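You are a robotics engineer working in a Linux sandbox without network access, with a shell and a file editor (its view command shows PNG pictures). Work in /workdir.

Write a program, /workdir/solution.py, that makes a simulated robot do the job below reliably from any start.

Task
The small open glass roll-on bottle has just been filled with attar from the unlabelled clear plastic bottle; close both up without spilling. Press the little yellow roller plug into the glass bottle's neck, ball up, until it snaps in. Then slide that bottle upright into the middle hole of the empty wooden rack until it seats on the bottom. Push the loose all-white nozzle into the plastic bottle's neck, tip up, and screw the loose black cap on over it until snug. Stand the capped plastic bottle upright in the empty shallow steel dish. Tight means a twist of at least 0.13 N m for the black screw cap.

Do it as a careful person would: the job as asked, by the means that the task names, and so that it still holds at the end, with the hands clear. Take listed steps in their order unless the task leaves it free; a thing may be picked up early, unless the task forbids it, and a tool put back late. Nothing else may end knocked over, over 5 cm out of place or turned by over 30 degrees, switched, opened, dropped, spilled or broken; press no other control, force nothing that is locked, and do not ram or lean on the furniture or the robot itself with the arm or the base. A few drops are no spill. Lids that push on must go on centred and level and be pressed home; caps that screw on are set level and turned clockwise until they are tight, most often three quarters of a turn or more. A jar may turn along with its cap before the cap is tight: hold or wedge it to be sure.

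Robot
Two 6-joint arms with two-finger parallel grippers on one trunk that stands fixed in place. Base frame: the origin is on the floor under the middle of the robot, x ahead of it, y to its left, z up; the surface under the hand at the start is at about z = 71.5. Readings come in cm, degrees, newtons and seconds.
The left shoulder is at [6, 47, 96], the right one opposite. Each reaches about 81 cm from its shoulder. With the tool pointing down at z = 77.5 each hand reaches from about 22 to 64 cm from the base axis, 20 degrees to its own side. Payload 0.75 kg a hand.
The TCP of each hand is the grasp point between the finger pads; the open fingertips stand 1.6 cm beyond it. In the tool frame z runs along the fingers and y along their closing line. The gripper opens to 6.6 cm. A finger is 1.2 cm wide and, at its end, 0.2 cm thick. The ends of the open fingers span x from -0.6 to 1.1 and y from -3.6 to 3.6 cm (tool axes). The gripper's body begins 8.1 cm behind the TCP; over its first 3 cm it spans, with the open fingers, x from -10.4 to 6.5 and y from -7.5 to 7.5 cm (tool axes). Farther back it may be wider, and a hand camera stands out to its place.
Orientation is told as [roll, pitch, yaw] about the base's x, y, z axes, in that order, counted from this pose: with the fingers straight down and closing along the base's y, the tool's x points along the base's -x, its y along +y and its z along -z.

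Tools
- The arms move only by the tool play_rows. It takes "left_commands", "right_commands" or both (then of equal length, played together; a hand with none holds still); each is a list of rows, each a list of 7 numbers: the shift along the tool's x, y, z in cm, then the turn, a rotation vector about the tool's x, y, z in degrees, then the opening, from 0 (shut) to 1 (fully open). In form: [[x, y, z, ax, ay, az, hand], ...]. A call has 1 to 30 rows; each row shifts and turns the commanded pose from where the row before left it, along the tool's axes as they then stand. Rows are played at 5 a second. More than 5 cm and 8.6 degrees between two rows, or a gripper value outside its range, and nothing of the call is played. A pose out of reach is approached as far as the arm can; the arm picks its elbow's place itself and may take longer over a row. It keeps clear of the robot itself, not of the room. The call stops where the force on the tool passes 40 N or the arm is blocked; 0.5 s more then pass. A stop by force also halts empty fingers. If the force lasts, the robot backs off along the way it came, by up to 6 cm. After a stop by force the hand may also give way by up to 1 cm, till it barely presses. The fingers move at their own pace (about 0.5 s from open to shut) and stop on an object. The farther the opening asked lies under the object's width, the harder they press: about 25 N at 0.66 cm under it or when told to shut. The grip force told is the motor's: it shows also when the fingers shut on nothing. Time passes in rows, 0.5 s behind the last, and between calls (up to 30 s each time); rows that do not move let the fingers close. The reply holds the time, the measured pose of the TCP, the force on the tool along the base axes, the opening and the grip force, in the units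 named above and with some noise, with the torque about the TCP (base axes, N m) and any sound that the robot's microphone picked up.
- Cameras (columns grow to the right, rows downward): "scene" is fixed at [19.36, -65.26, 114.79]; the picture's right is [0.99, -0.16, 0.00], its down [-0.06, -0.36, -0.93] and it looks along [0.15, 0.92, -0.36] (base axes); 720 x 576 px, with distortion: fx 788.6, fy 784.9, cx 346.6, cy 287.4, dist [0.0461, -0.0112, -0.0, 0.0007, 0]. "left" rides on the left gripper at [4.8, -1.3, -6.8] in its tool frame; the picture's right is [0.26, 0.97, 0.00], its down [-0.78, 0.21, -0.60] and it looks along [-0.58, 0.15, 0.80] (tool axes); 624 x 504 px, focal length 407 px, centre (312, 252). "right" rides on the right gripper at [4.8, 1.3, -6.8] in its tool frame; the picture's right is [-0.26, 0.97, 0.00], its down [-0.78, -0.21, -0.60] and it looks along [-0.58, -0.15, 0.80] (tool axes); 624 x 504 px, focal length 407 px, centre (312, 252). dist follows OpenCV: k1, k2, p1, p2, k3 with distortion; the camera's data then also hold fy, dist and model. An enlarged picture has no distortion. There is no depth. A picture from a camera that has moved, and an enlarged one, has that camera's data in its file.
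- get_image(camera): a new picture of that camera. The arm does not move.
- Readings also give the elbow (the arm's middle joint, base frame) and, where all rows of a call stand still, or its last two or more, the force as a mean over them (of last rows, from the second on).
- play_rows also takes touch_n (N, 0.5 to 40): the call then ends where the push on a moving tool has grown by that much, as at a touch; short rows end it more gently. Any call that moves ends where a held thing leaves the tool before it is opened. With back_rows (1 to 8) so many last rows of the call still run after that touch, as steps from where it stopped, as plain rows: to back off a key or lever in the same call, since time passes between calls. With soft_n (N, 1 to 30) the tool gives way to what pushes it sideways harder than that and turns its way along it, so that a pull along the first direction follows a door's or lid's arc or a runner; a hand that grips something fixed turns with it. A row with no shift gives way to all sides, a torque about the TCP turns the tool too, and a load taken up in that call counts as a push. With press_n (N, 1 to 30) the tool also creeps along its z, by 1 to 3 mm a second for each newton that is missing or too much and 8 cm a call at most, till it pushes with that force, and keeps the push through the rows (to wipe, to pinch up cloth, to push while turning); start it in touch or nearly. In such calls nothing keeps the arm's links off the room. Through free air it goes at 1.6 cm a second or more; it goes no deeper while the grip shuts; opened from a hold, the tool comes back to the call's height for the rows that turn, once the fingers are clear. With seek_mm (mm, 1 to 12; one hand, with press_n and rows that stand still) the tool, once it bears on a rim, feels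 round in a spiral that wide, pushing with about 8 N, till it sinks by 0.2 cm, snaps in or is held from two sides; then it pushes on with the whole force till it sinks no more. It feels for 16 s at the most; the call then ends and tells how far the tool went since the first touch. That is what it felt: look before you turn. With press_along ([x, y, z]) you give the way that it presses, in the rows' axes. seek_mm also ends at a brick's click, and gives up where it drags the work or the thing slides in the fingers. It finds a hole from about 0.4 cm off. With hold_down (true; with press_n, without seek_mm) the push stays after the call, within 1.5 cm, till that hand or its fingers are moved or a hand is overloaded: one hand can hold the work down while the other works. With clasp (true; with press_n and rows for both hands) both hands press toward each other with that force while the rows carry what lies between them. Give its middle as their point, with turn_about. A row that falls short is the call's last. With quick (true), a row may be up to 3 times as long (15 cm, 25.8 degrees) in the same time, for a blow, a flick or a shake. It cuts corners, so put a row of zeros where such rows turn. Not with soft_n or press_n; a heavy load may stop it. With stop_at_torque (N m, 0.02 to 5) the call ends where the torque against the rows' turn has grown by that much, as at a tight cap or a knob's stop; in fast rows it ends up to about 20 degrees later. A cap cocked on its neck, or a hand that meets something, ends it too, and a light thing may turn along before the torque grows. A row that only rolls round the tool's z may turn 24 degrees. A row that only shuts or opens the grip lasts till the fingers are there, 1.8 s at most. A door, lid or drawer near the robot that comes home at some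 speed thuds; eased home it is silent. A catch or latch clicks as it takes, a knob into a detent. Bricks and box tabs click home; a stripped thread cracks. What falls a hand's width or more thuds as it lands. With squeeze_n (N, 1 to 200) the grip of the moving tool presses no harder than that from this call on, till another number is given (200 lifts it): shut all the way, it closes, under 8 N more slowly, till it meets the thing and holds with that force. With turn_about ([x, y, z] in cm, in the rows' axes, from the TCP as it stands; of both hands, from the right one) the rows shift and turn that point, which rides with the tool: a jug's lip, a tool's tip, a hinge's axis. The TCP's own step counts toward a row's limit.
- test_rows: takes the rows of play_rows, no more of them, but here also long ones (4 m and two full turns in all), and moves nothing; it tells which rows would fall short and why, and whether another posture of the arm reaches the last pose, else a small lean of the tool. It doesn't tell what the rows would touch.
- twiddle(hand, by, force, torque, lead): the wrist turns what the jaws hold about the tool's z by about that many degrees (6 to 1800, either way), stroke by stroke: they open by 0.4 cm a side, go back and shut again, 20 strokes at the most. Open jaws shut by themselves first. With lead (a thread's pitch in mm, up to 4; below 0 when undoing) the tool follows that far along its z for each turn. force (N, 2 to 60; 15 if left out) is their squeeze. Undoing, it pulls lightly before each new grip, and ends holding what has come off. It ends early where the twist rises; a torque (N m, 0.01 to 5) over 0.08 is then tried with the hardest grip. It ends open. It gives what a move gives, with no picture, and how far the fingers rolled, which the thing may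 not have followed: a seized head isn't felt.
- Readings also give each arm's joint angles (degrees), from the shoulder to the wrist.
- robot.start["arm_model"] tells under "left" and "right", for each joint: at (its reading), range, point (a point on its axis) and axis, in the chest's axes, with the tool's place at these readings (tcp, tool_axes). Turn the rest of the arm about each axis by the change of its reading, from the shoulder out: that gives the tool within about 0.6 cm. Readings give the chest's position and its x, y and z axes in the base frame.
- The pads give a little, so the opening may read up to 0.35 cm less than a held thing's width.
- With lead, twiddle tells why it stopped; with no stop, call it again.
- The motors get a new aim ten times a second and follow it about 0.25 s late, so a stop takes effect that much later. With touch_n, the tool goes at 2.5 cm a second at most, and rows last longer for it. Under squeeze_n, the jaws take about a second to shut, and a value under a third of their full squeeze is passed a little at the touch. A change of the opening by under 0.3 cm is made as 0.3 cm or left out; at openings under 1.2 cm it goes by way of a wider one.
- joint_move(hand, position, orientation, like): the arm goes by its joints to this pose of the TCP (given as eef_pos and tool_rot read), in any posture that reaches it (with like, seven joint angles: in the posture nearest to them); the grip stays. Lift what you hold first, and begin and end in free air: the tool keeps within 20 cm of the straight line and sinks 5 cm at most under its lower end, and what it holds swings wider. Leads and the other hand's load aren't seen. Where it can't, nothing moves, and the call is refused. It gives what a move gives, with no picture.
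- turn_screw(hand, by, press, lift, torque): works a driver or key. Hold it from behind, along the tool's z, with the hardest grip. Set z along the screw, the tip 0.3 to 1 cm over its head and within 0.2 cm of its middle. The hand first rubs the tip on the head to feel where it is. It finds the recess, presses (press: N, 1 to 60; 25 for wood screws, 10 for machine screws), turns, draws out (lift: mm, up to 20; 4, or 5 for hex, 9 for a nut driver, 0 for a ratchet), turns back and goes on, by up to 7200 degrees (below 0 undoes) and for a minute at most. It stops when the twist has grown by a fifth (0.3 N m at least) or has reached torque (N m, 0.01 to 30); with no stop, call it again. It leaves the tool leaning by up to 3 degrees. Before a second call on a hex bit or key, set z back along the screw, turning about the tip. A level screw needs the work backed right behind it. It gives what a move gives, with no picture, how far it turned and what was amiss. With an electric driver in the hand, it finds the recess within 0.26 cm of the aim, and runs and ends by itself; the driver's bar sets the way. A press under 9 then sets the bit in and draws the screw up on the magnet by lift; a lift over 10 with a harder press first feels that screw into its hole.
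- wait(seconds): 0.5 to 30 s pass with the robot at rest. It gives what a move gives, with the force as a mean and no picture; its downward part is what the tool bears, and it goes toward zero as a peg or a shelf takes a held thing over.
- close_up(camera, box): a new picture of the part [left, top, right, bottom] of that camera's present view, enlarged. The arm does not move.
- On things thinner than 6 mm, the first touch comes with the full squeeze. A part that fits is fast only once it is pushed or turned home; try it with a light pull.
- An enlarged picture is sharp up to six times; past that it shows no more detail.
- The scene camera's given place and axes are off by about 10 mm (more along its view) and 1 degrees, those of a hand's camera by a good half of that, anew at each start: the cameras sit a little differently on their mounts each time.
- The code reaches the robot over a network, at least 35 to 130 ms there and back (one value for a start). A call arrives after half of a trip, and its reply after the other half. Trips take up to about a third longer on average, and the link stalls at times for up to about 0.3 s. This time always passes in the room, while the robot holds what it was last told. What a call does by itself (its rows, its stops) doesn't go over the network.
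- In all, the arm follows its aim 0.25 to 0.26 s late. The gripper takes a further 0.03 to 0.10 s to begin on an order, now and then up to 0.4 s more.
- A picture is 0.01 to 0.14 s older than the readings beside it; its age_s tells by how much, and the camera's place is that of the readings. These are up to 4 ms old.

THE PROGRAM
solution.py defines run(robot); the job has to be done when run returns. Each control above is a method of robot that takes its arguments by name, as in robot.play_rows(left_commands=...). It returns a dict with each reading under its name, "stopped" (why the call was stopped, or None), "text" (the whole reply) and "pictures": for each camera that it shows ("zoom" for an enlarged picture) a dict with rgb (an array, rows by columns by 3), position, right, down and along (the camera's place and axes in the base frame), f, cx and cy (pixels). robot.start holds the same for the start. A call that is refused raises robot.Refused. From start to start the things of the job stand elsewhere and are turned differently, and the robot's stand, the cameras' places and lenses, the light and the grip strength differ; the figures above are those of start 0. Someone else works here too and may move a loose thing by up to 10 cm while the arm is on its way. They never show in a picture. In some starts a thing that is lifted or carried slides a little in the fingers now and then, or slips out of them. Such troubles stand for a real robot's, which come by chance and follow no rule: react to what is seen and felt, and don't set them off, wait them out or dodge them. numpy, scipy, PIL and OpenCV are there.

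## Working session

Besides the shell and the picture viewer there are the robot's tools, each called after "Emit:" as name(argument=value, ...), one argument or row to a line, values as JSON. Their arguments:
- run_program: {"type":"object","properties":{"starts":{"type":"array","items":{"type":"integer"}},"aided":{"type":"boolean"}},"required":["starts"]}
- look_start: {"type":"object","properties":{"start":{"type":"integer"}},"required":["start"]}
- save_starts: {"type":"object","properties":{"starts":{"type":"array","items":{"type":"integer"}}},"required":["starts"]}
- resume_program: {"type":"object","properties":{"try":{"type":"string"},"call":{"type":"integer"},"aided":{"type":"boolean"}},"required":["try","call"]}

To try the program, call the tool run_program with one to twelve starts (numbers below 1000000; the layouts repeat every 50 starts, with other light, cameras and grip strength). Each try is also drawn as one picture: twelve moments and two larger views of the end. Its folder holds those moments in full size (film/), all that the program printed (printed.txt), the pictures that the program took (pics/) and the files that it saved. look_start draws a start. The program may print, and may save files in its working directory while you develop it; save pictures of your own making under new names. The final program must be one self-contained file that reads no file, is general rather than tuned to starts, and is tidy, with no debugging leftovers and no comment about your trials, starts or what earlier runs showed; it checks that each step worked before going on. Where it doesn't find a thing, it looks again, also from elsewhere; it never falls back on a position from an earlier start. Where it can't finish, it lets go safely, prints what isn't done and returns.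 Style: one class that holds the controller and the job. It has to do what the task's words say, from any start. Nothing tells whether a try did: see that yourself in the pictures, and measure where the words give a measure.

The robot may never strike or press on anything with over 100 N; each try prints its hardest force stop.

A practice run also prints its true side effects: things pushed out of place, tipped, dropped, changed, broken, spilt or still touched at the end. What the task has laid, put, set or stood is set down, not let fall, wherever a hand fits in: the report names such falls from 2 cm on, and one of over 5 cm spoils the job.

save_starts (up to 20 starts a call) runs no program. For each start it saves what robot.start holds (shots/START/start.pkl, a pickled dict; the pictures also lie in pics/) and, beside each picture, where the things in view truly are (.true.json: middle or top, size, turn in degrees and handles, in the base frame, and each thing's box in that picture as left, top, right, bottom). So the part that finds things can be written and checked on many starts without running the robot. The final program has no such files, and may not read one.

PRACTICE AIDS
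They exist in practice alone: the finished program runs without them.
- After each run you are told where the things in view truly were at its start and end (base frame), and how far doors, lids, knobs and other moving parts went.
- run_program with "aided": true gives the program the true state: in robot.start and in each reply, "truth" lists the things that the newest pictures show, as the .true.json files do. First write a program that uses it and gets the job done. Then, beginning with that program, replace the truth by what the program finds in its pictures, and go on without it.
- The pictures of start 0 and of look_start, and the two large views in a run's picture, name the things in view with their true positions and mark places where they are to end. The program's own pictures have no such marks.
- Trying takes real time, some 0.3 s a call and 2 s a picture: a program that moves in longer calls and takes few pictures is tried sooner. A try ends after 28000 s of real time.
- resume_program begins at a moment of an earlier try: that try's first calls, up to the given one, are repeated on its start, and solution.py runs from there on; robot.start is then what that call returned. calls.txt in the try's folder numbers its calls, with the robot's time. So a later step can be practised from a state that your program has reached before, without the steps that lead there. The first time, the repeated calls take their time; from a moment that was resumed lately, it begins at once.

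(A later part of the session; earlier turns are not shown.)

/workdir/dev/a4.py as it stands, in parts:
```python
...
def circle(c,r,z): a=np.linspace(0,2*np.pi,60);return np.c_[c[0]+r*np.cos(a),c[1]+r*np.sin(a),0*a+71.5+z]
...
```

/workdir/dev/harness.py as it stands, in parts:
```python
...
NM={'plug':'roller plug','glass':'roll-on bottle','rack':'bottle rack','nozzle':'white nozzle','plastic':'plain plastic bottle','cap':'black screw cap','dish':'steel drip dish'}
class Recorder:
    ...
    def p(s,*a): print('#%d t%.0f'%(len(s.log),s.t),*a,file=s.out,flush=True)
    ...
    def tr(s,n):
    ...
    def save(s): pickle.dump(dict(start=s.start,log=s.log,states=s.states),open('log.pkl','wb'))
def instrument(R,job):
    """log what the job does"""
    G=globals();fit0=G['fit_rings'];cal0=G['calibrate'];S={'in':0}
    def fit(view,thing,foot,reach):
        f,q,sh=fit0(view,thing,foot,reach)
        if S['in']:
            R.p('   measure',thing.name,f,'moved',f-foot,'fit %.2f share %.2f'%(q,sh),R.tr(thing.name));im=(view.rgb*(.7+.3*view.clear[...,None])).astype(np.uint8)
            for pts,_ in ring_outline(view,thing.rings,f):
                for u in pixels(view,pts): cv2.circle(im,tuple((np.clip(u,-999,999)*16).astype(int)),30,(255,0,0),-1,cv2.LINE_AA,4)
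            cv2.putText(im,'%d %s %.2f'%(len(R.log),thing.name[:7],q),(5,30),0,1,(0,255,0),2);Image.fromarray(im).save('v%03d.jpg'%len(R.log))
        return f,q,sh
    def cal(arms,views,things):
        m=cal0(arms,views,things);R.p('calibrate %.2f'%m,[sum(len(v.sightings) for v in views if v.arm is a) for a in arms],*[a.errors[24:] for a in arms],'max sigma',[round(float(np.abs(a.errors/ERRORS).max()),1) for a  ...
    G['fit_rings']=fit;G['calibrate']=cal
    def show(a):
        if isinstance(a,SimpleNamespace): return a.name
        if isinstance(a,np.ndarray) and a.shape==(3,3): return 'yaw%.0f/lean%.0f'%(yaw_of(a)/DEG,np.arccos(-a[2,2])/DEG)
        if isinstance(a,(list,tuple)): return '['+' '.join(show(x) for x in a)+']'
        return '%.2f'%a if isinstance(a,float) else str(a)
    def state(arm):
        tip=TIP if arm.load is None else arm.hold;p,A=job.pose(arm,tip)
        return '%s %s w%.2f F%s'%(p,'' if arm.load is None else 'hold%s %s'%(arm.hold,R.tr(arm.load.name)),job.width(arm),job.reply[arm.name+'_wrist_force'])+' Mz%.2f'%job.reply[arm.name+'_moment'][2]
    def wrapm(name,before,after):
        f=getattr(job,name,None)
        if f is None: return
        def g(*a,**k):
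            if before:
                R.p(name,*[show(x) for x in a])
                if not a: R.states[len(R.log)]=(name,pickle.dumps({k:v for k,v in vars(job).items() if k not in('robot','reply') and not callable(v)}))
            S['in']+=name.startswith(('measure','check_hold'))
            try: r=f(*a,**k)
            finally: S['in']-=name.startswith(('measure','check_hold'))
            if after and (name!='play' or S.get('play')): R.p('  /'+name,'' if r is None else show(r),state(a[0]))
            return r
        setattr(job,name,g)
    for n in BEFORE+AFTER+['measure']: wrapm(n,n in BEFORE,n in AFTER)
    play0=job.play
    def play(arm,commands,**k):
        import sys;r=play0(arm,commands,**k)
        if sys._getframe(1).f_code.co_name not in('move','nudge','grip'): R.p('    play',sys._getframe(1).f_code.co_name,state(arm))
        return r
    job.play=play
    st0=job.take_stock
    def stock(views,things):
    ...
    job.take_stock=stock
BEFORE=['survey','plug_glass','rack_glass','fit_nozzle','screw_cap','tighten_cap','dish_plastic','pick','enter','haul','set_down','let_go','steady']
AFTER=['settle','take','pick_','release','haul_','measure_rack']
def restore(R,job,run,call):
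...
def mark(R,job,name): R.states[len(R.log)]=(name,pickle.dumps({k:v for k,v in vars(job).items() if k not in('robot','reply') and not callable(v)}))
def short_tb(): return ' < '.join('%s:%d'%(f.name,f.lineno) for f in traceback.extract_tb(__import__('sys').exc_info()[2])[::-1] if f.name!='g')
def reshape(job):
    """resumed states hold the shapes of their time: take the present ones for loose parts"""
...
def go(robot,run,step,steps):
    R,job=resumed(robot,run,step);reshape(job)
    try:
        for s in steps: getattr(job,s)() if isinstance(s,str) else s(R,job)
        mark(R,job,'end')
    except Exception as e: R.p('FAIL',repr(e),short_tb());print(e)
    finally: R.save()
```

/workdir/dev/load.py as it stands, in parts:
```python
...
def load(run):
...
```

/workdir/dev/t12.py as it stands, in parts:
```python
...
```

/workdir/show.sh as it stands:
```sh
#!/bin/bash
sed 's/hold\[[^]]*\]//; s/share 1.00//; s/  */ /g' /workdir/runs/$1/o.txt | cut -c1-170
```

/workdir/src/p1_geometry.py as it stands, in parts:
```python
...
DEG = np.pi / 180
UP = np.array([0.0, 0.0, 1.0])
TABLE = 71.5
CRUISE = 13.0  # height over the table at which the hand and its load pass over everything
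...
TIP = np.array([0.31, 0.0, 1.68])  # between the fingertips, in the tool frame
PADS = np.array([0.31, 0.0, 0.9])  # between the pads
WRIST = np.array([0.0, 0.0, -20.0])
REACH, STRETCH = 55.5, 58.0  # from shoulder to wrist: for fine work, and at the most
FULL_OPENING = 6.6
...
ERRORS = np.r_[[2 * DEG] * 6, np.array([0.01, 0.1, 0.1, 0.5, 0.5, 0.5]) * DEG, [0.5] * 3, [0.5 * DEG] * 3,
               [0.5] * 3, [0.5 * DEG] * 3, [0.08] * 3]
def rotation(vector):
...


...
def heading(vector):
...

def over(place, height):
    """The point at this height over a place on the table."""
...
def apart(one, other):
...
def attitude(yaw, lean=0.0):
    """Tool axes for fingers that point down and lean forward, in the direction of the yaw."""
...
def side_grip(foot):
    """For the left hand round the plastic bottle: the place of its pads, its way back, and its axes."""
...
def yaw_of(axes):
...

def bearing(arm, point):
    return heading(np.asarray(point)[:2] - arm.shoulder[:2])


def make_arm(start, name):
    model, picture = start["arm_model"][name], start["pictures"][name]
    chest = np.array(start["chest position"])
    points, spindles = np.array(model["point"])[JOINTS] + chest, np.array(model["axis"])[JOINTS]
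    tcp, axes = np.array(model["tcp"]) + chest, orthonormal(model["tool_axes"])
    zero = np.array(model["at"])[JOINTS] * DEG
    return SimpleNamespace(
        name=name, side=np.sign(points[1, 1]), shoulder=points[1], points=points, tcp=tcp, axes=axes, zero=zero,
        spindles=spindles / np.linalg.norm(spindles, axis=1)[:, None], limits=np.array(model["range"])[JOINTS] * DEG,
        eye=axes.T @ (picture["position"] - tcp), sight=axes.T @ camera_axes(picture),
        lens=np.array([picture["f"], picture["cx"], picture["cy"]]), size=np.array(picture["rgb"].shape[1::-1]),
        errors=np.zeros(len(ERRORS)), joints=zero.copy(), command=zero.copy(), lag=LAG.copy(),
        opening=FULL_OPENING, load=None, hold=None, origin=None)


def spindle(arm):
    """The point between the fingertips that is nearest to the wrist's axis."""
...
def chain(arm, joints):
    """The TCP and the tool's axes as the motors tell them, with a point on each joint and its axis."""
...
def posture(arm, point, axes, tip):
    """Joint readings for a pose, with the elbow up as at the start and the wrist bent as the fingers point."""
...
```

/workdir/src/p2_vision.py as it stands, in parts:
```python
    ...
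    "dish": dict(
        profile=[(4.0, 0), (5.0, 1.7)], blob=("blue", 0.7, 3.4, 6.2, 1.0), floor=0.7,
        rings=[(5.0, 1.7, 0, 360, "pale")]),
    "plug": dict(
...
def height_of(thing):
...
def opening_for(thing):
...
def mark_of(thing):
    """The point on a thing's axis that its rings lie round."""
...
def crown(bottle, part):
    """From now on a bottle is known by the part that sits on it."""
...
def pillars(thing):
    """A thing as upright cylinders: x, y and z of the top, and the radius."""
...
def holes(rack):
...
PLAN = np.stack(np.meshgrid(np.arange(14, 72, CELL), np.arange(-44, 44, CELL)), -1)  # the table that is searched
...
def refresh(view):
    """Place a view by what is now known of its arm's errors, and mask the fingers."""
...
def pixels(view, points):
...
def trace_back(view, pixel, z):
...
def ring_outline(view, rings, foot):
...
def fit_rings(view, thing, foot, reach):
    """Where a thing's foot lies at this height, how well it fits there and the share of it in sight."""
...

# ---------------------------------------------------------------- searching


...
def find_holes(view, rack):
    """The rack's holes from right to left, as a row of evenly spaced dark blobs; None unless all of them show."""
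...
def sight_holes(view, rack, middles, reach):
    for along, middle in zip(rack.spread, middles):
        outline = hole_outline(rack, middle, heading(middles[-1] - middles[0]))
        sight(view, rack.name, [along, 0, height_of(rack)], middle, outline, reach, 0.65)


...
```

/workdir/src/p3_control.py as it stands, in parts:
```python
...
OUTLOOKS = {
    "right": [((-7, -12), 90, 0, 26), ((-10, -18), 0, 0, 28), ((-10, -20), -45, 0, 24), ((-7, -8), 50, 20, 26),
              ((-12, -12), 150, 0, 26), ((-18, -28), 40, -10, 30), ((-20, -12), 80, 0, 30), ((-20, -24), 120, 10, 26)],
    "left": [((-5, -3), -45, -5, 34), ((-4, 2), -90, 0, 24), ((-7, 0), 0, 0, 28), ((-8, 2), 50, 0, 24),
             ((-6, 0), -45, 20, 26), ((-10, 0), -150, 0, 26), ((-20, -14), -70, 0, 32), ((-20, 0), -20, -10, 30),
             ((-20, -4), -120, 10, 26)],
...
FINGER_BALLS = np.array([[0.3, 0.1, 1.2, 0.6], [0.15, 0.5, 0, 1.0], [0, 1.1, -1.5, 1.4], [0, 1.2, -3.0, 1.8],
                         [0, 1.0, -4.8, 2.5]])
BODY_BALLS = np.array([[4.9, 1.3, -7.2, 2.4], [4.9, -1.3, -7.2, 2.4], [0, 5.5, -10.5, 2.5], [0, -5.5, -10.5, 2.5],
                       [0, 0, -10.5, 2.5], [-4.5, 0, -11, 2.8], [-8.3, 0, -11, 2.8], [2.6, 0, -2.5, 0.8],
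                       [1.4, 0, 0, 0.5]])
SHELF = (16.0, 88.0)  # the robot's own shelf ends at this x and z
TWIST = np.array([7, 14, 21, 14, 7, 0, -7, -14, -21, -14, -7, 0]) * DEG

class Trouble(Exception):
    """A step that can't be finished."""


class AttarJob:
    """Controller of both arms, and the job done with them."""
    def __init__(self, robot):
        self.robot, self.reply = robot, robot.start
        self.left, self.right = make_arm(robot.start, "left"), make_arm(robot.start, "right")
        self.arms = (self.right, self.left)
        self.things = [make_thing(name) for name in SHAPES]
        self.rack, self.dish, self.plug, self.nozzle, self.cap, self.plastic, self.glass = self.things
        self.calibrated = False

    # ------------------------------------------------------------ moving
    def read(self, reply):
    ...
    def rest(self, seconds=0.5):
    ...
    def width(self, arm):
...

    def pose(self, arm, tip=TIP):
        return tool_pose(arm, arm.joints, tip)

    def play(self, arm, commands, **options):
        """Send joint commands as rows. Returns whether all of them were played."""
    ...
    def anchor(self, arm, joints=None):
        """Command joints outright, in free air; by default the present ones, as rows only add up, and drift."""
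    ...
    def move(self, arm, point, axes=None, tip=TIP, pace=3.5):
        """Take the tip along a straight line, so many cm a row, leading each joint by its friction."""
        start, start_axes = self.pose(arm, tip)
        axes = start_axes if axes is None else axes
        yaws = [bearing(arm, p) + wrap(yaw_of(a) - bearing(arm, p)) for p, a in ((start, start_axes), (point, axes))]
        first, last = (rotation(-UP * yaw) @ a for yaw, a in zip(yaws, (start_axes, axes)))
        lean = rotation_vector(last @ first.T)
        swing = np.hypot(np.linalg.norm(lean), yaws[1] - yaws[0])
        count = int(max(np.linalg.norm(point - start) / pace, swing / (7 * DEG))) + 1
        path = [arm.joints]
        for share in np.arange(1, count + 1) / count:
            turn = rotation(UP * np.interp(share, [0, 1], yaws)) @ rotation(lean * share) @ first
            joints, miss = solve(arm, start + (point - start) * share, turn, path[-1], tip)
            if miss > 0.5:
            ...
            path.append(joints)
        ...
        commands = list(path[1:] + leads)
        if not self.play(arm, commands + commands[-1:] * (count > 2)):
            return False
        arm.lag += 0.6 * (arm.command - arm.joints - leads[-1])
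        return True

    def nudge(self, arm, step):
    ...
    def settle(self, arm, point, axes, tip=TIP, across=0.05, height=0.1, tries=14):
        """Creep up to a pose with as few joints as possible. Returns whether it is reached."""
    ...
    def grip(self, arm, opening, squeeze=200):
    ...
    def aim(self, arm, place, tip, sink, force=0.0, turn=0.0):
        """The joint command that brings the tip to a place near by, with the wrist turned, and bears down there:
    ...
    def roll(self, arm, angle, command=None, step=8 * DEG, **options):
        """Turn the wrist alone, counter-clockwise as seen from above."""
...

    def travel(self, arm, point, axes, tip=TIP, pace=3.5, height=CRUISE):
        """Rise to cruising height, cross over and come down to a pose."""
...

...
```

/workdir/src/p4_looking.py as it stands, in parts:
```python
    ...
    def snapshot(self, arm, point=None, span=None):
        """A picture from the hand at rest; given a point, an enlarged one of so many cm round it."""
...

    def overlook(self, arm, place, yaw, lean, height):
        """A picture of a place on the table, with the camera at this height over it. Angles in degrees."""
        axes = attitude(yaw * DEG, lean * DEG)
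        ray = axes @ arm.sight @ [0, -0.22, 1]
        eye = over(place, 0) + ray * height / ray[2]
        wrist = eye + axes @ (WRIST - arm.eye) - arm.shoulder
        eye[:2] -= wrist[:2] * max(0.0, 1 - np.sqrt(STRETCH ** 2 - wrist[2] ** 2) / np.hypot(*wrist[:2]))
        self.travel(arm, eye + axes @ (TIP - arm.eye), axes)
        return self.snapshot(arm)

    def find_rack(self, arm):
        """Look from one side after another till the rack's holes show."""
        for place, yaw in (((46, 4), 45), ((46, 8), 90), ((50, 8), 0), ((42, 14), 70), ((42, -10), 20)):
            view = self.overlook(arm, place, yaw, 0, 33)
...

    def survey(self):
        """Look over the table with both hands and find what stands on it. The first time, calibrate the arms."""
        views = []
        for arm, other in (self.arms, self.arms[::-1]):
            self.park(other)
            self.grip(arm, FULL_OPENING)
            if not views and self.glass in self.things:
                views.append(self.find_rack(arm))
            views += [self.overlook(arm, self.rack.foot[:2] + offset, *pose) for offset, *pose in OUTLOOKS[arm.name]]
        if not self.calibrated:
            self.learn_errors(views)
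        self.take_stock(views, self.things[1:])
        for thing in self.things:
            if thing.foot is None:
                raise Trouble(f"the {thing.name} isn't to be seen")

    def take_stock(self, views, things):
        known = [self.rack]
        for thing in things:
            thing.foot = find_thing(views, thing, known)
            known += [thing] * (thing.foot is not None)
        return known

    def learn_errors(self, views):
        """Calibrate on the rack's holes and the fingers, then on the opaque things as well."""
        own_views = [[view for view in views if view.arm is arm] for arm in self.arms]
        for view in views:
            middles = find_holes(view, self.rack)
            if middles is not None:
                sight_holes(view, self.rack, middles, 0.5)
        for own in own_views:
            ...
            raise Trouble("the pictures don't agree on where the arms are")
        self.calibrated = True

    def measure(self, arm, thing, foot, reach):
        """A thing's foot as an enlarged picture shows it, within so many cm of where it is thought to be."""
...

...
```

```bash
cd /workdir
python3 - <<'E'
def sub(p,*pairs):
    s=open(p).read()
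    for a,b in pairs:
        assert s.count(a)==1,(p,a,s.count(a));s=s.replace(a,b)
    open(p,'w').write(s)
def cut(p,a,b,new):
    s=open(p).read();i=s.index(a);j=s.index(b,i) if b else len(s);open(p,'w').write(s[:i]+new+s[j:])
sub('src/p1_geometry.py',("opening=FULL_OPENING, load=None, hold=None, origin=None)","opening=FULL_OPENING, load=None, hold=None, lean=0.0)"))
sub('src/p2_vision.py',('6.2, 1.0), floor=0.7,','6.2, 1.0), floor=0.4,'),('rings=[(5.0, 1.7, 0, 360, "pale")]','rings=[(4.95, 1.7, 0, 360, "pale")]'),
('''# ---------------------------------------------------------------- searching
''','''def fit_depth(view, thing, foot, reach):
    """The same, with the height left open as well: it shows in the size of the rings."""
    feet, fits, shares = zip(*(fit_rings(view, thing, foot + UP * rise, reach) for rise in np.linspace(-0.9, 0.9, 13)))
    weights = np.maximum(np.array(fits) - 0.85 * max(fits), 0) + 1e-9
    return np.average(feet, axis=0, weights=weights), max(fits), max(shares)


# ---------------------------------------------------------------- searching
'''))
sub('src/p3_control.py',
('''-7, 0]) * DEG

class''','''-7, 0]) * DEG
TIGHT = 0.29  # N m as the wrist reads it: the 0.13 that is asked, the joint's friction and a margin


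class'''),
('''        self.calibrated = False
''','''        self.loose = list(self.things)  # what is still to be looked for on the table
'''),
('''    def pose(self, arm, tip=TIP):''','''    def twist(self, arm):
        """The torque with which the wrist turns clockwise."""
        return -chain(arm, arm.joints)[1][:, 2] @ self.reply[arm.name + "_moment"]

    def pose(self, arm, tip=TIP):'''),
('''        if not self.play(arm, commands + commands[-1:] * (count > 2)):
            return False
        arm.lag += 0.6 * (arm.command - arm.joints - leads[-1])
        return True
''','''        if self.play(arm, commands + commands[-1:] * (count > 2)):
            arm.lag += 0.6 * (arm.command - arm.joints - leads[-1])
        elif self.reply["stopped"] or np.linalg.norm(self.pose(arm, tip)[0] - point) > 3:
            raise Trouble(f"the {arm.name} hand was stopped on its way")
'''))
cut('src/p3_control.py','    def travel(self',None,'''    def travel(self, arm, point, axes, tip=TIP, height=CRUISE):
        """Rise to cruising height, cross over and come down to a pose."""
        start, pace = self.pose(arm, tip)[0], 3.5 if arm.load is None else 1.5
        if start[2] < TABLE + height - 0.5:
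            self.move(arm, over(start, height), tip=tip, pace=min(pace, 2))
        self.move(arm, np.r_[point[:2], max(point[2], TABLE + height)], axes, tip, pace)
        if arm.load is None:
            self.anchor(arm)
        if point[2] < TABLE + height:
            self.move(arm, point, axes, tip, min(pace, 2))

    def park(self, arm):
        point, tip = over([28, 42 * arm.side], 24), TIP if arm.load is None else arm.hold
        if apart(self.pose(arm, tip)[0], point) > 3:
            self.travel(arm, point - UP * (tip - TIP)[2], attitude(0, arm.lean), tip)
''')
cut('src/p4_looking.py','    def overlook(self','    def find_rack(self','''    def overlook(self, arm, place, yaw, lean, height):
        """A picture of a place on the table, with the camera at this height over it. Angles in degrees."""
        axes, tip = attitude(yaw * DEG, lean * DEG), TIP
        if arm.load is not None:
            axes, tip, height = attitude(yaw * DEG, arm.lean), arm.hold, max(height, CRUISE + 7 + arm.hold[2])
        ray = axes @ arm.sight @ [0, -0.22, 1]
        eye = over(place, 0) + ray * height / ray[2]
        wrist = eye + axes @ (WRIST - arm.eye) - arm.shoulder
        eye[:2] -= wrist[:2] * max(0.0, 1 - np.sqrt(STRETCH ** 2 - wrist[2] ** 2) / np.hypot(*wrist[:2]))
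        self.travel(arm, eye + axes @ (tip - arm.eye), axes, tip)
        return self.snapshot(arm)

''')
cut('src/p4_looking.py','    def survey(self','    def take_stock(self','''    def survey(self):
        """Look over the table with both hands and find what stands on it. Before the first step, calibrate too."""
        views, loads = [], [arm.load for arm in self.arms if arm.load is not None]
        for arm, other in (self.arms, self.arms[::-1]):
            self.park(other)
            if arm.load is None:
                self.grip(arm, FULL_OPENING)
            if not views and self.rack in self.loose:
                views.append(self.find_rack(arm))
            views += [self.overlook(arm, self.rack.foot[:2] + offset, *pose) for offset, *pose in OUTLOOKS[arm.name]]
        if self.plug in self.loose and not loads:
            self.learn_errors(views)
        elif self.rack in self.loose:
            self.place_rack(views)
        self.take_stock(views, [thing for thing in self.loose if thing not in [self.rack, *loads]])
        for thing in self.loose:
            if thing.foot is None:
                raise Trouble(f"the {thing.name} isn't to be seen")

''')
sub('src/p4_looking.py',('''        self.calibrated = True
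''',''),
('''        own_views = [[view for view in views if view.arm is arm] for arm in self.arms]
        for view in views:
            middles = find_holes(view, self.rack)
''','''        own_views = [[view for view in views if view.arm is arm] for arm in self.arms]
        for view in views:
            view.arm.errors = np.zeros(len(ERRORS))
            middles = find_holes(refresh(view), self.rack)
'''))
cut('src/p4_looking.py','    def measure(self',None,'''    def measure(self, arm, thing, foot, reach, fit=fit_rings):
        """A thing's foot as an enlarged picture shows it, within so many cm of where it is thought to be."""
        view = self.snapshot(arm, foot + mark_of(thing), 2 * (thing.rings[0][0] + reach) + 1.5)
        foot, match_, share = fit(view, thing, foot, reach)
        if match_ < 0.3 or share < 0.2:
            raise Trouble(f"the {thing.name} isn't where it was")
        return foot

    def place_rack(self, views):
        """Correct the rack's place by those of its holes that show in these views."""
        feet = []
        for view in views:
            sight_holes(view, self.rack, holes(self.rack), 0.7)
            feet += [trace_back(view, pixel, TABLE + offset[2]) - rotation(UP * self.rack.yaw) @ offset
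                     for _, offset, pixel in view.sightings]
        if len(feet) < 2:
            raise Trouble("the rack isn't where it was")
        self.rack.foot = np.median(feet, axis=0)
''')
sub('src/p4_looking.py',("foot, match_, share = fit(view, thing, foot, reach)\n        if match_ <","foot, fit, share = fitter(view, thing, foot, reach)\n        if fit <"),("reach, fit=fit_rings","reach, fitter=fit_rings"))
E
cat > src/p5_handling.py <<'E'

    # ------------------------------------------------------------ planning

    def clearance(self, balls, ignore):
        """The least gap between balls (x, y, z, radius) and the robot's shelf or the things on the table."""
        solid = np.vstack([pillars(thing) for thing in self.things if thing.foot is not None and thing not in ignore]
                          + [[SHELF[0] - 1e3, 0, SHELF[1], 1e3]])
        aside = np.linalg.norm(balls[:, None, :2] - solid[:, :2], axis=-1) - solid[:, 3]
        above = balls[:, None, 2] - solid[:, 2]
        return (np.hypot(np.maximum(aside, 0), np.maximum(above, 0)) - balls[:, 3:]).min()

    def hand_room(self, point, axes, opening, ignore):
        """The room round a hand whose fingertips are at this point."""
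        finger = FINGER_BALLS + [0, opening / 2, 0, 0]
        balls = np.vstack([finger, finger * [1, -1, 1, 1], BODY_BALLS])
        balls[:, :3] = point + (balls[:, :3] - TIP) @ axes.T
        return self.clearance(balls, ignore)

    def stance(self, arm, thing, foot, ignore=(), lean=0.0):
        """The tool's axes that hold a thing at a place with the most room to spare; None if none do."""
        point, best, most = foot + UP * thing.grip, None, -np.inf
        for turn in np.arange(-135, 136, 15) * DEG:
            axes = attitude(bearing(arm, point) + turn, lean)
            if np.linalg.norm(point + axes @ (WRIST - TIP) - arm.shoulder) < REACH:
                room = self.hand_room(point, axes, opening_for(thing), [thing, *ignore])
                if room > 0.3 and min(room, 2.0) - 0.3 * abs(turn) > most:
                    best, most = axes, min(room, 2.0) - 0.3 * abs(turn)
        return best

    def route(self, thing, goal, ignore=()):
        """The arm, and its axes at both ends, that can take a thing to a goal with the least lean."""
        for lean in np.array([0, 10, 20, 30, 40]) * DEG:
            for arm in sorted(self.arms, key=lambda arm: apart(arm.shoulder, goal)):
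                ends = [self.stance(arm, thing, foot, ignore, lean) for foot in (thing.foot, goal)]
                if all(axes is not None for axes in ends):
                    return arm, *ends
        return None

    def suits(self, thing, foot, arms):
        """Whether these arms can work on a thing at a place: upright, and on the plastic bottle from the side too."""
        if thing is self.plastic:
            body, back, axes = side_grip(foot)
            if foot[0] < SHELF[0] + 10.5 or min(
                    self.hand_room(body + back * way, axes, FULL_OPENING, [thing, self.nozzle, self.cap])
                    for way in (-1, 3, 7)) < 0.5:
                return False
        return all(self.stance(arm, thing, foot) is not None for arm in arms)

    def free_spot(self, thing, arms):
        """The nearest place with room round it that suits these arms."""
        places = [over(place, 0) for place in PLAN[::5, ::5].reshape(-1, 2) if SHELF[0] + 11 < place[0] < 42
                  and all(apart(place, arm.shoulder) < REACH - 2 for arm in arms)]
        for room in (3.5, 1.5):
            for foot in sorted(places, key=lambda place: apart(place, thing.foot)):
                if (self.clearance(np.r_[foot, thing.profile[0][0]][None], [thing]) > room
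                        and foot[0] > self.edge + 4 and self.suits(thing, foot, arms)):
                    return foot
        raise Trouble(f"there is no free place for the {thing.name}")

    # ------------------------------------------------------------ handling

    def approach(self, arm, point, axes, tip):
        """Come down the last bit to a pose, beginning squarely over it."""
        self.move(arm, point + UP * 0.9, axes, tip, pace=1.5)
        self.settle(arm, point + UP * 0.8, axes, tip, 0.1, 0.3, tries=4)
        self.move(arm, point + UP * 0.15, axes, tip, pace=0.5)
        self.settle(arm, point, axes, tip, 0.07, 0.07)
        if np.linalg.norm(self.pose(arm, tip)[0] - point) > 0.4:
            raise Trouble(f"the {arm.name} hand doesn't get into position")

    def pick(self, arm, thing, axes, tip=TIP):
        """Look at a thing from above and from near by, and grip it where it stands."""
        self.park(self.left if arm is self.right else self.right)
        top = thing.foot[2] - TABLE + height_of(thing)
        self.travel(arm, over(thing.foot, max(CRUISE, top + 5)), axes, tip)
        self.grip(arm, opening_for(thing))
        thing.foot = self.measure(arm, thing, thing.foot, 1.2)
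        self.move(arm, over(thing.foot, top + 1.2), axes, tip, pace=2)
        thing.foot = self.measure(arm, thing, thing.foot, 0.3)
        self.approach(arm, thing.foot + UP * thing.grip, axes, tip)
        thing.foot = self.measure(arm, thing, thing.foot, 0.2)
        self.take(arm, thing)

    def take(self, arm, thing):
        """Shut the jaws on a thing, and note where it lies in them."""
        self.grip(arm, 0.0)
        self.rest()
        tcp, axes = self.pose(arm, np.zeros(3))
        arm.load, arm.hold, arm.lean = thing, axes.T @ (thing.foot - tcp), lean_of(axes)
        arm.hold[1] = 0.0
        if abs(self.width(arm) - thing.width) > 0.25:
            self.release(arm)
            raise Trouble(f"the {thing.name} wasn't gripped properly")

    def let_go(self, arm):
        """Stop pressing and open the jaws."""
        self.play(arm, [arm.joints + arm.lag] * 2)
        self.grip(arm, opening_for(arm.load))
        arm.load, arm.lean = None, 0.0

    def release(self, arm):
        thing, (foot, axes) = arm.load, self.pose(arm, arm.hold)
        self.let_go(arm)
        self.move(arm, foot + UP * (height_of(thing) - thing.grip + 1.5), axes, arm.hold, pace=1)

    def holds(self, arm):
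        return arm.load is not None and abs(self.width(arm) - arm.load.width) < 0.3

    def check_hold(self, arm):
        """See whether the load has slid down in the fingers, and note it. Returns how far."""
        if not self.holds(arm):
            raise Trouble(f"the {arm.load.name} slipped in the fingers")
        foot = self.measure(arm, arm.load, self.pose(arm, arm.hold)[0], 0.6, fit_depth)
        return 0.0

    def haul(self, arm, goal, axes, above):
        """Take the load to a height over a goal, no higher than the way there needs."""
        thing, (start, first) = arm.load, self.pose(arm, arm.hold)
        for height in (above, 4.0, CRUISE - 1.5):
            way = np.linspace(over(start, height), over(goal, height), 12)
            if height >= above and self.clearance(np.c_[way, [thing.profile[0][0]] * 12], [thing]) > 0.7 and all(
                    self.hand_room(foot + UP * thing.grip, turn, thing.width, [thing]) > 1
                    for foot in way for turn in (first, axes)):
                break
        self.travel(arm, over(goal, above), axes, arm.hold, max(height, above))
        self.check_hold(arm)

    def set_down(self, arm, foot, axes):
        thing = arm.load
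        self.move(arm, foot + UP * 0.25, axes, arm.hold, pace=0.5)
        self.play(arm, [self.aim(arm, foot, arm.hold, 0.25)] * 2)
        thing.foot = np.r_[self.pose(arm, arm.hold)[0][:2], foot[2]]
        self.release(arm)

    def bring(self, thing, arms):
        """Stand a thing where these arms can work on it, unless they already can."""
        if self.suits(thing, thing.foot, arms):
            return
        goal = self.free_spot(thing, arms)
        route = self.route(thing, goal)
        if route is None:
            raise Trouble(f"the {thing.name} is out of reach")
        arm, first, last = route
        self.pick(arm, thing, first)
        self.haul(arm, goal, last, 1.2)
        self.set_down(arm, goal, last)

    def enter(self, arm, bottle, axes, depth):
        """Bring the load over a bottle's mouth and twist it to and fro till it has sunk in by this depth."""
        level, aside = height_of(bottle), (1.0 + arm.load.profile[0][0]) * axes[:, 0]
        self.haul(arm, bottle.foot - 2.2 * axes[:, 0], axes, level + 2.5)
        for _ in range(8):
            bottle.foot = self.measure(arm, bottle, bottle.foot, 1.2)
            self.move(arm, over(bottle.foot, level + 1.0) - aside, axes, arm.hold, pace=1)
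            bottle.foot = self.measure(arm, bottle, bottle.foot, 0.3)
            if self.twist_in(arm, over(bottle.foot, bottle.rim), level, axes, depth):
                return
            self.move(arm, over(self.pose(arm, arm.hold)[0], level + 1.2), axes, arm.hold, pace=0.6)
            self.move(arm, over(bottle.foot, level + 2.5) - aside, axes, arm.hold, pace=1.5)
            self.check_hold(arm)
        raise Trouble(f"the {arm.load.name} doesn't go into place on the {bottle.name}")

    def twist_in(self, arm, mouth, level, axes, depth):
        self.move(arm, over(mouth, level + 0.9), axes, arm.hold, pace=1)
        self.move(arm, mouth + UP * 0.55, axes, arm.hold, pace=0.5)
        self.settle(arm, mouth + UP * 0.3, axes, arm.hold, 0.05, 0.13)
        lowest, stalls = mouth[2], 0
        while stalls < 3:
            self.play(arm, [self.aim(arm, np.r_[mouth[:2], lowest], arm.hold, 0.35, turn=turn) for turn in TWIST])
            if not self.holds(arm):
                raise Trouble(f"the {arm.load.name} slipped in the fingers")
            height = self.pose(arm, arm.hold)[0][2]
            if height < mouth[2] - depth:
                return True
            lowest, stalls = min(lowest, height), stalls + 1 if height > lowest - 0.12 else 0
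        return False

    def press_in(self, arm, part, bottle):
        """Take a push-fit part, set it into a bottle's neck and press harder and harder till it snaps in."""
        first, axes = self.stance(arm, part, part.foot), self.stance(arm, part, bottle.foot + UP * part.seat, [bottle])
        if first is None or axes is None:
            raise Trouble(f"there is no room for the hand at the {part.name} or the {bottle.name}")
        self.pick(arm, part, first)
        self.enter(arm, bottle, axes, 0.3)
        for force in (4, 8, 11, 14, 17, 20):
            command = self.aim(arm, np.r_[bottle.foot[:2], self.pose(arm, arm.hold)[0][2]], arm.hold, 0.2, force)
            self.play(arm, [(arm.command + command) / 2, command, command])
            if "snap" in self.reply["text"]:
                break
        else:
            self.release(arm)
            raise Trouble(f"the {part.name} didn't snap in")
        self.join(bottle, part)
        self.release(arm)

    def join(self, bottle, part):
        crown(bottle, part)
        self.things.remove(part)
        self.loose.remove(part)

    def regrip(self, arm, angle, level):
        """Let go of the cap, turn the wrist back and take the cap again."""
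        thing, foot = arm.load, over(self.pose(arm, arm.hold)[0], level)
        self.let_go(arm)
        self.roll(arm, angle)
        thing.foot = self.measure(arm, thing, foot, 0.8)
        self.settle(arm, thing.foot + UP * thing.grip, attitude(yaw_of(self.pose(arm)[1])), spindle(arm), 0.08, 0.2)
        self.take(arm, thing)

    def steady(self, bottle):
        """Hold a bottle's body from the side with the left hand."""
        arm, (body, back, axes) = self.left, side_grip(bottle.foot)
        self.grip(arm, FULL_OPENING)
        if not self.anchor(arm, posture(arm, over([30, 22], 22), axes, PADS)):
            raise Trouble("the left hand can't turn sideways")
        self.move(arm, body + 9 * back + 4 * UP, axes, PADS, pace=2)
        self.move(arm, body + 6 * back + 0.3 * UP, axes, PADS, pace=1)
        self.move(arm, body, axes, PADS, pace=1)
        self.settle(arm, body, axes, PADS, 0.15, 0.2)
        self.grip(arm, 0.0, squeeze=20)
        self.rest(1)
        if abs(self.width(arm) - 2 * bottle.profile[0][0]) > 0.7:
            raise Trouble(f"the {bottle.name} wasn't gripped properly")

    def stand_off(self):
        """Open the left hand, draw it back from the bottle and turn it upright again."""
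        arm, (point, axes) = self.left, self.pose(self.left, PADS)
        self.grip(arm, FULL_OPENING)
        self.move(arm, point + 7 * side_grip(point)[1] + 0.5 * UP, axes, PADS, pace=1)
        self.move(arm, over([30, 22], 22), axes, PADS, pace=2)
        self.anchor(arm, posture(arm, over([28, 42], 24), attitude(0), TIP))
E
cat > src/p6_job.py <<'E'

    # ------------------------------------------------------------ the job

    def nearest_arm(self, thing):
        return min(self.arms, key=lambda arm: apart(arm.shoulder, thing.foot))

    def plug_glass(self):
        arm = self.nearest_arm(self.plug)
        self.bring(self.plug, [arm])
        self.bring(self.glass, [arm])
        self.press_in(arm, self.plug, self.glass)

    def rack_glass(self):
        rack, glass = self.rack, self.glass
        route = self.route(glass, rack.foot + UP * rack.floor, [rack])
        if route is None:
            raise Trouble("the rack is out of reach")
        arm, first, axes = route
        self.pick(arm, glass, first)
        self.haul(arm, rack.foot - 2.0 * attitude(yaw_of(axes))[:, 0], axes, height_of(rack) + 1.5)
        self.place_rack([self.snapshot(arm)])
        mouth = holes(rack)[2]
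        self.move(arm, mouth + UP * 1.2, axes, arm.hold, pace=1)
        self.approach(arm, mouth + UP * 0.2, axes, arm.hold)
        for depth in (0.5, 1.1, 1.7):
            self.settle(arm, mouth - UP * depth, axes, arm.hold, 0.1, 0.2, tries=4)
            if self.pose(arm, arm.hold)[0][2] > mouth[2] - depth + 0.45:
                raise Trouble("the glass bottle doesn't go into the rack")
        self.set_down(arm, rack.foot + UP * rack.floor, axes)
        glass.foot = self.measure(arm, glass, glass.foot, 0.6)
        if apart(glass.foot, rack.foot) > 0.8:
            raise Trouble("the glass bottle isn't seated in the rack")
        self.loose = [thing for thing in self.loose if thing not in (glass, rack)]

    def fit_nozzle(self):
        arm = self.nearest_arm(self.nozzle)
        self.bring(self.nozzle, [arm])
        self.bring(self.plastic, self.arms)
        self.press_in(arm, self.nozzle, self.plastic)

    def screw_cap(self):
        """Set the cap on and run it down with one hand, pressing so that the table holds the bottle."""
        arm, cap, bottle = self.nearest_arm(self.cap), self.cap, self.plastic
        self.bring(cap, [arm])
        self.bring(bottle, [arm])
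        self.pick(arm, cap, self.stance(arm, cap, cap.foot), spindle(arm))
        self.enter(arm, bottle, attitude(bearing(arm, bottle.foot) + 135 * DEG), 0.6)
        self.join(bottle, cap)
        for stroke, force in enumerate((3, 5)):
            if stroke:
                self.regrip(arm, 280 * DEG, cap.seat + 0.15)
                bottle.foot = over(self.pose(arm, arm.hold)[0], 0)
            for _ in range(4):
                place = np.r_[bottle.foot[:2], self.pose(arm, arm.hold)[0][2]]
                self.roll(arm, -70 * DEG, self.aim(arm, place, arm.hold, 0.25, force))
        bottle.foot = over(self.pose(arm, arm.hold)[0], 0)
        self.release(arm)

    def tighten_cap(self):
        """Hold the bottle with the left hand while the right one turns the cap tight."""
        arm, bottle = self.right, self.plastic
        self.bring(bottle, [arm])
        self.pick(arm, bottle, attitude(125 * DEG), spindle(arm))
        self.steady(bottle)
        for piece in range(1, 100):
            self.roll(arm, -5 * DEG)
            if self.twist(arm) > TIGHT:
                break
            if piece % 15 == 0:
                self.regrip(arm, 75 * DEG, 0)
        else:
            raise Trouble("the cap doesn't get tight")
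        self.play(arm, [arm.joints + arm.lag] * 2)
        self.stand_off()
        bottle.foot = over(self.pose(arm, arm.hold)[0], 0)
        self.release(arm)

    def dish_plastic(self):
        dish, bottle = self.dish, self.plastic
        route = self.route(bottle, dish.foot + UP * dish.floor, [dish])
        if route is None:
            raise Trouble("the dish is out of reach")
        arm, first, axes = route
        self.pick(arm, bottle, first)
        self.haul(arm, dish.foot - 3.0 * attitude(yaw_of(axes))[:, 0], axes, height_of(dish) + 1.5)
        dish.foot = self.measure(arm, dish, dish.foot, 1.0)
        self.move(arm, over(dish.foot, height_of(dish) + 1.2), axes, arm.hold, pace=1)
        self.set_down(arm, dish.foot + UP * dish.floor, axes)
        if apart(self.measure(arm, bottle, bottle.foot, 0.8), self.measure(arm, dish, dish.foot, 1.0)) > 1.5:
            raise Trouble("the plastic bottle doesn't stand in the dish")

    def clear_hands(self):
        """Bring both hands upright and up from the table; a hand that has lost its load opens."""
        if lean_of(self.pose(self.left)[1]) > 60 * DEG:
            self.stand_off()
        for arm in self.arms:
            if arm.load is not None and (not self.holds(arm) or arm.load not in self.loose):
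                self.release(arm)
            tip = TIP if arm.load is None else arm.hold
            point = self.pose(arm, tip)[0]
            if point[2] < TABLE + CRUISE:
                self.move(arm, over(point, CRUISE), tip=tip, pace=1)

    def unload(self):
        for arm in self.arms:
            if arm.load is not None:
                goal = self.free_spot(arm.load, [arm])
                axes = self.stance(arm, arm.load, goal, lean=arm.lean)
                self.travel(arm, over(goal, 1.5), axes, arm.hold)
                self.set_down(arm, goal, axes)

    def attempt(self, step, afresh):
        """Do a step; after a trouble, look at everything anew and try again. Returns the trouble that remains."""
        trouble = None
        for _ in range(5):
            try:
                if afresh or trouble:
                    self.clear_hands()
                    self.survey()
                    self.unload()
                step()
                return None
            except (Trouble, self.robot.Refused) as error:
                trouble = error
                print(f"Trouble: {trouble}.")
        return trouble

    def work(self):
        steps = [(self.plug_glass, "pressing the roller plug in"), (self.rack_glass, "racking the glass bottle"),
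                 (self.fit_nozzle, "pressing the nozzle in"), (self.screw_cap, "screwing the cap on"),
                 (self.tighten_cap, "tightening the cap"), (self.dish_plastic, "standing the bottle in the dish")]
        for number, (step, _) in enumerate(steps):
            if self.attempt(step, afresh=number == 0):
                print("Not done:", ", ".join(text for _, text in steps[number:]) + ".")
                break
        for action in (self.clear_hands, self.unload, lambda: self.park(self.right), lambda: self.park(self.left)):
            try:
                action()
            except (Trouble, self.robot.Refused) as error:
                print(f"The hands may not be clear: {error}.")


def run(robot):
    AttarJob(robot).work()
E
python3 - <<'E'
def sub(p,*pairs):
    s=open(p).read()
    for a,b in pairs:
        assert s.count(a)==1,(p,a,s.count(a));s=s.replace(a,b)
    open(p,'w').write(s)
sub('/workdir/src/p1_geometry.py',('def bearing(arm, point):','''def lean_of(axes):
    return np.arctan2(-axes[2, 0], -axes[2, 2])


def bearing(arm, point):'''))
sub('/workdir/src/p3_control.py',("  # what is still to be looked for on the table\n","  # what is still to be looked for on the table\n        self.edge = None  # the x of the table's front edge, at the most\n"))
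sub('/workdir/src/p4_looking.py',("""heading(middles[-1] - middles[0])
                return view""","""heading(middles[-1] - middles[0])
                self.edge = self.rack.foot[0] - 30 if self.edge is None else self.edge
                return view"""))
sub('/workdir/dev/harness.py',("""    G['fit_rings']=fit;G['calibrate']=cal
""","""    G['calibrate']=cal;m0=job.measure;fd0=G['fit_depth']
    def measure(arm,thing,foot,reach,fitter=fit0):
        def fit(view,thing,foot,reach):
            f,q,sh=fitter(view,thing,foot,reach)
            R.p('   measure'+('' if fitter is fit0 else '3d'),thing.name,f,'moved',(f-foot) if fitter is fit0 else job.pose(arm)[1].T@(f-foot),'fit %.2f share %.2f'%(q,sh),R.tr(thing.name));im=(view.rgb*(.7+.3*view.clear[...,None])).astype(np.uint8)
            for pts,_ in ring_outline(view,thing.rings,f):
                for u in pixels(view,pts): cv2.circle(im,tuple((np.clip(u,-999,999)*16).astype(int)),30,(255,0,0),-1,cv2.LINE_AA,4)
            cv2.putText(im,'%d %s %.2f'%(len(R.log),thing.name[:7],q),(5,30),0,1,(0,255,0),2);Image.fromarray(im).save('v%03d.jpg'%len(R.log))
            return f,q,sh
        return m0(arm,thing,foot,reach,fit)
    job.measure=measure
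"""),("for n in BEFORE+AFTER+['measure']:","for n in BEFORE+AFTER:"),("'measure_rack']","]"),("'let_go','steady']","'steady','clear_hands','unload']"),
("        f=getattr(job,name,None)\n","        f=getattr(job,name,None)\n"),
("            try: r=f(*a,**k)\n","            try: r=f(*a,**k)\n            except Trouble as e:\n                if not a: R.p('TROUBLE',name,e,short_tb())\n                raise\n"),
("+' Mz%.2f'%job.reply[arm.name+'_moment'][2]","+' Mz%.2f'%job.twist(arm)"))
s=open('/workdir/dev/harness.py').read();a=s.index("    def fit(view,thing,foot,reach):\n        f,q,sh=fit0");b=s.index("    def cal(");open('/workdir/dev/harness.py','w').write(s[:a]+s[b:])
E
cat >> dev/harness.py <<'E'
def upgrade(job):
    if not hasattr(job,'loose'): job.loose=list(job.things);job.edge=job.rack.foot[0]-30
    for a in job.arms: a.lean=getattr(a,'lean',0.)
E
sed -i 's/R,job=resumed(robot,run,step);reshape(job)/R,job=resumed(robot,run,step);reshape(job);upgrade(job)/' dev/harness.py
cat > dev/x_a.py <<'E'
def run(robot):
    R=Recorder(robot);job=AttarJob(R);instrument(R,job)
    try: job.work();mark(R,job,'end');R.p('END',*[R.tr(n) for n in NM])
    except Exception as e: R.p('FAIL',repr(e),short_tb());print(repr(e))
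    finally: R.save()
E
cat > dev/x_b.py <<'E'
def exp(R,job):
    arm,bottle=job.right,job.plastic
    def tt(s):
        c,b=R.T['black screw cap'],R.T['plain plastic bottle'];R.p(s,'rel',(c['yaw']-b['yaw'])%360,'bottle',b['centre'],b['yaw'],b['tilt'],'yaw %.1f'%(yaw_of(job.pose(arm)[1])/DEG),'T %.2f'%job.twist(arm),'wL',job.width(job.left),job.reply['left_gripper_force'])
    job.pick(arm, bottle, attitude(125 * DEG), spindle(arm));tt('picked')
    job.steady(bottle);tt('steady')
    R.close_up(camera='scene',box=[80,120,440,480])
    for i in range(18):
        job.roll(arm,-4*DEG);tt('piece')
        if i==9: job.grip(job.left,0.);R.close_up(camera='scene',box=[80,120,440,480])
    job.play(arm, [arm.joints + arm.lag] * 2);job.stand_off();tt('off');job.release(arm)
def run(robot): go(robot,'033_start2','tighten_cap',[exp,'dish_plastic'])
E
./build.sh x_b
```

```text
(no output)
```

Emit:
resume_program(
  try="033_start2",
  call=272,
  aided=true,
)

```text
start 2: the program ran to its end; ended at 483 s after 88 calls; force stops 0; side effects: none; picture: runs/036_start2/film.png
truly, at the start (base frame, cm): roller plug middle [38.0, 11.0, 72.3], turned -90.0 degrees; roll-on bottle middle [31.4, 4.3, 74.8], turned -174.0 degrees; third rack hole top [48.0, 11.0, 72.3], turned -90.0 degrees; plain plastic bottle middle [28.3, -2.3, 76.1], turned 171.0 degrees; steel drip dish middle [44.1, -6.0, 72.4], turned 89.0 degrees; black screw cap middle [33.0, -11.0, 72.8], turned -90.0 degrees; white nozzle middle [33.0, 15.0, 72.6], turned -90.0 degrees; tester card middle [53.0, -14.0, 71.5], turned -95.0 degrees; small glass beaker middle [54.0, -28.0, 74.4], turned -90.0 degrees; bottle rack middle [48.0, 11.0, 73.0], turned -90.0 degrees; small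 steel funnel middle [64.0, -23.5, 73.5], turned -90.0 degrees
truly, at the end (base frame, cm): roller plug middle [47.9, 11.0, 78.9], turned -159.0 degrees; roll-on bottle middle [47.9, 11.0, 75.6], turned 128.0 degrees; third rack hole top [48.1, 10.9, 72.3], turned -90.0 degrees; plain plastic bottle middle [43.9, -5.9, 76.5], turned -29.0 degrees; steel drip dish middle [44.1, -6.0, 72.4], turned 89.0 degrees; black screw cap middle [43.9, -5.9, 81.2], turned 130.0 degrees; tester card middle [53.0, -14.0, 71.5], turned -95.0 degrees; bottle rack middle [48.1, 10.9, 73.0], turned -90.0 degrees; small glass beaker middle [54.0, -28.0, 74.4], turned -90.0 degrees; small steel funnel middle [64.0, -23.5, 73.5], turned -90.0 degrees; gold cap middle [50.0, 50.2, 73.0], turned -90.0 degrees; gold cap middle [51.0, 53.1, 73.0], turned -90.0 degrees; felt pen middle [51.4, 26.1, 71.9], turned 8.0 degrees; gold cap middle [52.5, 51.0, 73.0], turned -90.0 degrees; steel cap dish middle [52.5, 51.0, 72.3], turned -90.0 degrees; syringe plunger middle [58.4, 25.3, 72.4], slid to -0.0 (shut 0.0, open 5.8)
truly, parts that move: syringe plunger slides from 0 (shut) to 58 (open) mm: -0 at the start, -0 to -0 on the way, -0 at the end; atomiser button slides from 0 (shut) to 6 (open) mm: -0 at the start, -0 to -0 on the way, -0 at the end
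```

```bash
cd /workdir && ./show.sh $(ls runs | tail -1) | grep -v "play roll"; ls runs/$(ls runs | tail -1)/pics | grep png | tail -12
```

```text
#272 t0 pick right plastic bottle yaw125/lean0 [-0.02 0. 1.68]
#278 t382 measure plastic bottle [27.82 -2.64 71.5 ] moved [-0.14 0.02 0. ] fit 0.78 plas[28.3, -2.4, 76.1]/0
#281 t384 measure plastic bottle [27.83 -2.58 71.5 ] moved [0.01 0.06 0. ] fit 0.79 plas[28.3, -2.4, 76.1]/0
#282 t385 /settle True [28.03 -2.81 81.45] w4.41 F[2.1, 4.7, 6.6] Mz0.07
#284 t387 /settle True [28.07 -2.86 80.6 ] w4.41 F[1.1, 5.3, 6.7] Mz-0.02
#286 t388 measure plastic bottle [27.82 -2.57 71.5 ] moved [-0.01 0.01 0. ] fit 0.82 plas[28.3, -2.4, 76.1]/0
#288 t391 /take [27.87 -2.53 71.5 ] plas[28.3, -2.4, 76.1]/0 w2.41 F[-1.2, -2.7, 7.4] Mz-0.04
#288 t391 picked rel 169.0 bottle [28.3, -2.4, 76.1] 134.0 0 yaw 125.1 T -0.04 wL 2.52 0.0
#288 t391 steady plastic bottle
#293 t403 /settle True [27.72 -3.39 76.9 ] w6.61 F[-4.6, 10.0, 8.6] Mz-0.10
#295 t407 steady rel 168.0 bottle [28.3, -2.4, 76.1] 135.0 0 yaw 125.2 T -0.02 wL 4.29 18.5
#297 t408 piece rel 166.0 bottle [28.3, -2.4, 76.1] 135.0 0 yaw 122.4 T 0.31 wL 4.29 18.4
#298 t409 piece rel 162.0 bottle [28.3, -2.4, 76.1] 134.0 0 yaw 118.2 T 0.27 wL 4.29 18.3
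#299 t410 piece rel 159.0 bottle [28.3, -2.4, 76.1] 134.0 0 yaw 114.7 T 0.36 wL 4.29 18.2
#300 t411 piece rel 158.0 bottle [28.3, -2.4, 76.1] 133.0 0 yaw 111.6 T 0.63 wL 4.29 18.4
#301 t412 piece rel 159.0 bottle [28.3, -2.3, 76.1] 131.0 0 yaw 108.2 T 0.74 wL 4.29 18.4
#302 t413 piece rel 158.0 bottle [28.3, -2.3, 76.1] 129.0 0 yaw 104.4 T 0.80 wL 4.29 18.3
#303 t414 piece rel 158.0 bottle [28.2, -2.3, 76.1] 126.0 0 yaw 100.3 T 0.79 wL 4.32 18.2
#304 t415 piece rel 158.0 bottle [28.1, -2.2, 76.1] 121.0 0 yaw 95.6 T 0.58 wL 4.35 19.4
#305 t416 piece rel 159.0 bottle [28.0, -2.0, 76.1] 116.0 0 yaw 90.7 T 0.38 wL 4.29 17.8
#306 t418 piece rel 158.0 bottle [27.9, -2.0, 76.1] 113.0 1 yaw 87.3 T 0.48 wL 4.23 18.3
#309 t420 piece rel 158.0 bottle [27.9, -1.9, 76.1] 110.0 1 yaw 84.3 T 0.69 wL 4.15 30.4
#310 t421 piece rel 158.0 bottle [27.9, -1.8, 76.1] 109.0 1 yaw 80.4 T 0.64 wL 4.15 30.5
#311 t422 piece rel 158.0 bottle [27.9, -1.8, 76.1] 109.0 1 yaw 76.6 T 0.76 wL 4.15 29.7
#312 t423 piece rel 159.0 bottle [27.9, -1.8, 76.1] 108.0 0 yaw 71.9 T 0.69 wL 4.15 30.2
#313 t424 piece rel 159.0 bottle [28.0, -1.7, 76.1] 108.0 0 yaw 67.0 T 0.45 wL 4.15 30.1
#314 t425 piece rel 158.0 bottle [28.0, -1.7, 76.1] 108.0 0 yaw 64.4 T 0.83 wL 4.15 29.7
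#315 t426 piece rel 159.0 bottle [28.1, -1.7, 76.1] 108.0 0 yaw 59.9 T 0.54 wL 4.15 29.8
#316 t427 piece rel 159.0 bottle [28.1, -1.7, 76.1] 108.0 0 yaw 55.5 T 0.61 wL 4.15 29.7
#317 t428 play exp [27.4 -2.42 71.51] plas[28.1, -1.7, 76.1]/1 w2.35 F[-4.3, -9.3, -2.7] Mz0.11
#321 t440 off rel 159.0 bottle [28.1, -1.7, 76.2] 108.0 1 yaw 55.6 T 0.08 wL 6.61 0.0
#322 t440 play let_go [27.41 -2.48 71.56] plas[28.1, -1.7, 76.2]/1 w2.35 F[-1.6, -3.2, -0.2] Mz0.05
#324 t443 /release [26.96 -2.99 82.94] w4.47 F[-1.8, -2.7, -9.5] Mz0.02
#324 t443 dish_plastic
#324 t443 pick right plastic bottle yaw64/lean0
#330 t448 measure plastic bottle [27.6 -2.04 71.5 ] moved [-0.21 0.53 0. ] fit 0.78 plas[28.1, -1.8, 76.1]/0
#333 t450 measure plastic bottle [27.6 -2.03 71.5 ] moved [-0. 0.01 0. ] fit 0.78 plas[28.1, -1.8, 76.1]/0
#334 t452 /settle True [27.63 -2. 81.48] w4.47 F[2.0, 5.4, 6.4] Mz0.05
#339 t456 /settle True [27.64 -2.08 80.61] w4.47 F[9.0, 19.3, -3.5] Mz-0.08
#341 t457 measure plastic bottle [27.63 -2.04 71.5 ] moved [ 0.03 -0.01 0. ] fit 0.82 plas[28.1, -1.8, 76.1]/0
#343 t460 /take [27.66 -2.06 71.5 ] plas[28.1, -1.8, 76.1]/0 w2.49 F[4.0, 9.2, 0.3] Mz0.05
#343 t460 haul right [44.46 -9.45 71.5 ] yaw-73/lean0 3.20
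#348 t470 measure3d plastic bottle [44.28 -9.22 74.94] moved [ 0.07 -0.15 -0. ] fit 0.82 share 0.82 plas[44.8, -8.6, 79.5]/1
#350 t472 measure dish [43.63 -6.57 71.5 ] moved [0.06 0.01 0. ] fit 0.32 share 0.52 dish[44.1, -6.0, 72.4]/0
#351 t474 set_down right [43.63 -6.57 71.9 ] yaw-73/lean0
#353 t477 play set_down [43.53 -6.49 71.91] plas[43.9, -5.9, 76.5]/1 w2.49 F[-0.7, -1.7, 7.3] Mz0.01
#354 t478 play let_go [43.55 -6.51 71.93] plas[43.9, -5.9, 76.5]/1 w2.49 F[1.0, -0.6, -1.1] Mz-0.00
#356 t480 /release [43.43 -6.34 83.7 ] w4.41 F[-3.7, -4.4, -10.1] Mz-0.00
#358 t481 measure plastic bottle [43.34 -6.45 71.9 ] moved [-0.19 0.04 0. ] fit 0.76 plas[43.9, -5.9, 76.5]/0
#360 t483 measure dish [43.66 -6.59 71.5 ] moved [ 0.02 -0.02 0. ] fit 0.41 share 0.68 dish[44.1, -6.0, 72.4]/0
321_zoom.png
324_zoom.png
329_zoom.png
340_zoom.png
353_zoom.png
376_zoom.png
379_zoom.png
387_zoom.png
395_zoom.png
397_zoom.png
405_zoom.png
407_zoom.png
```

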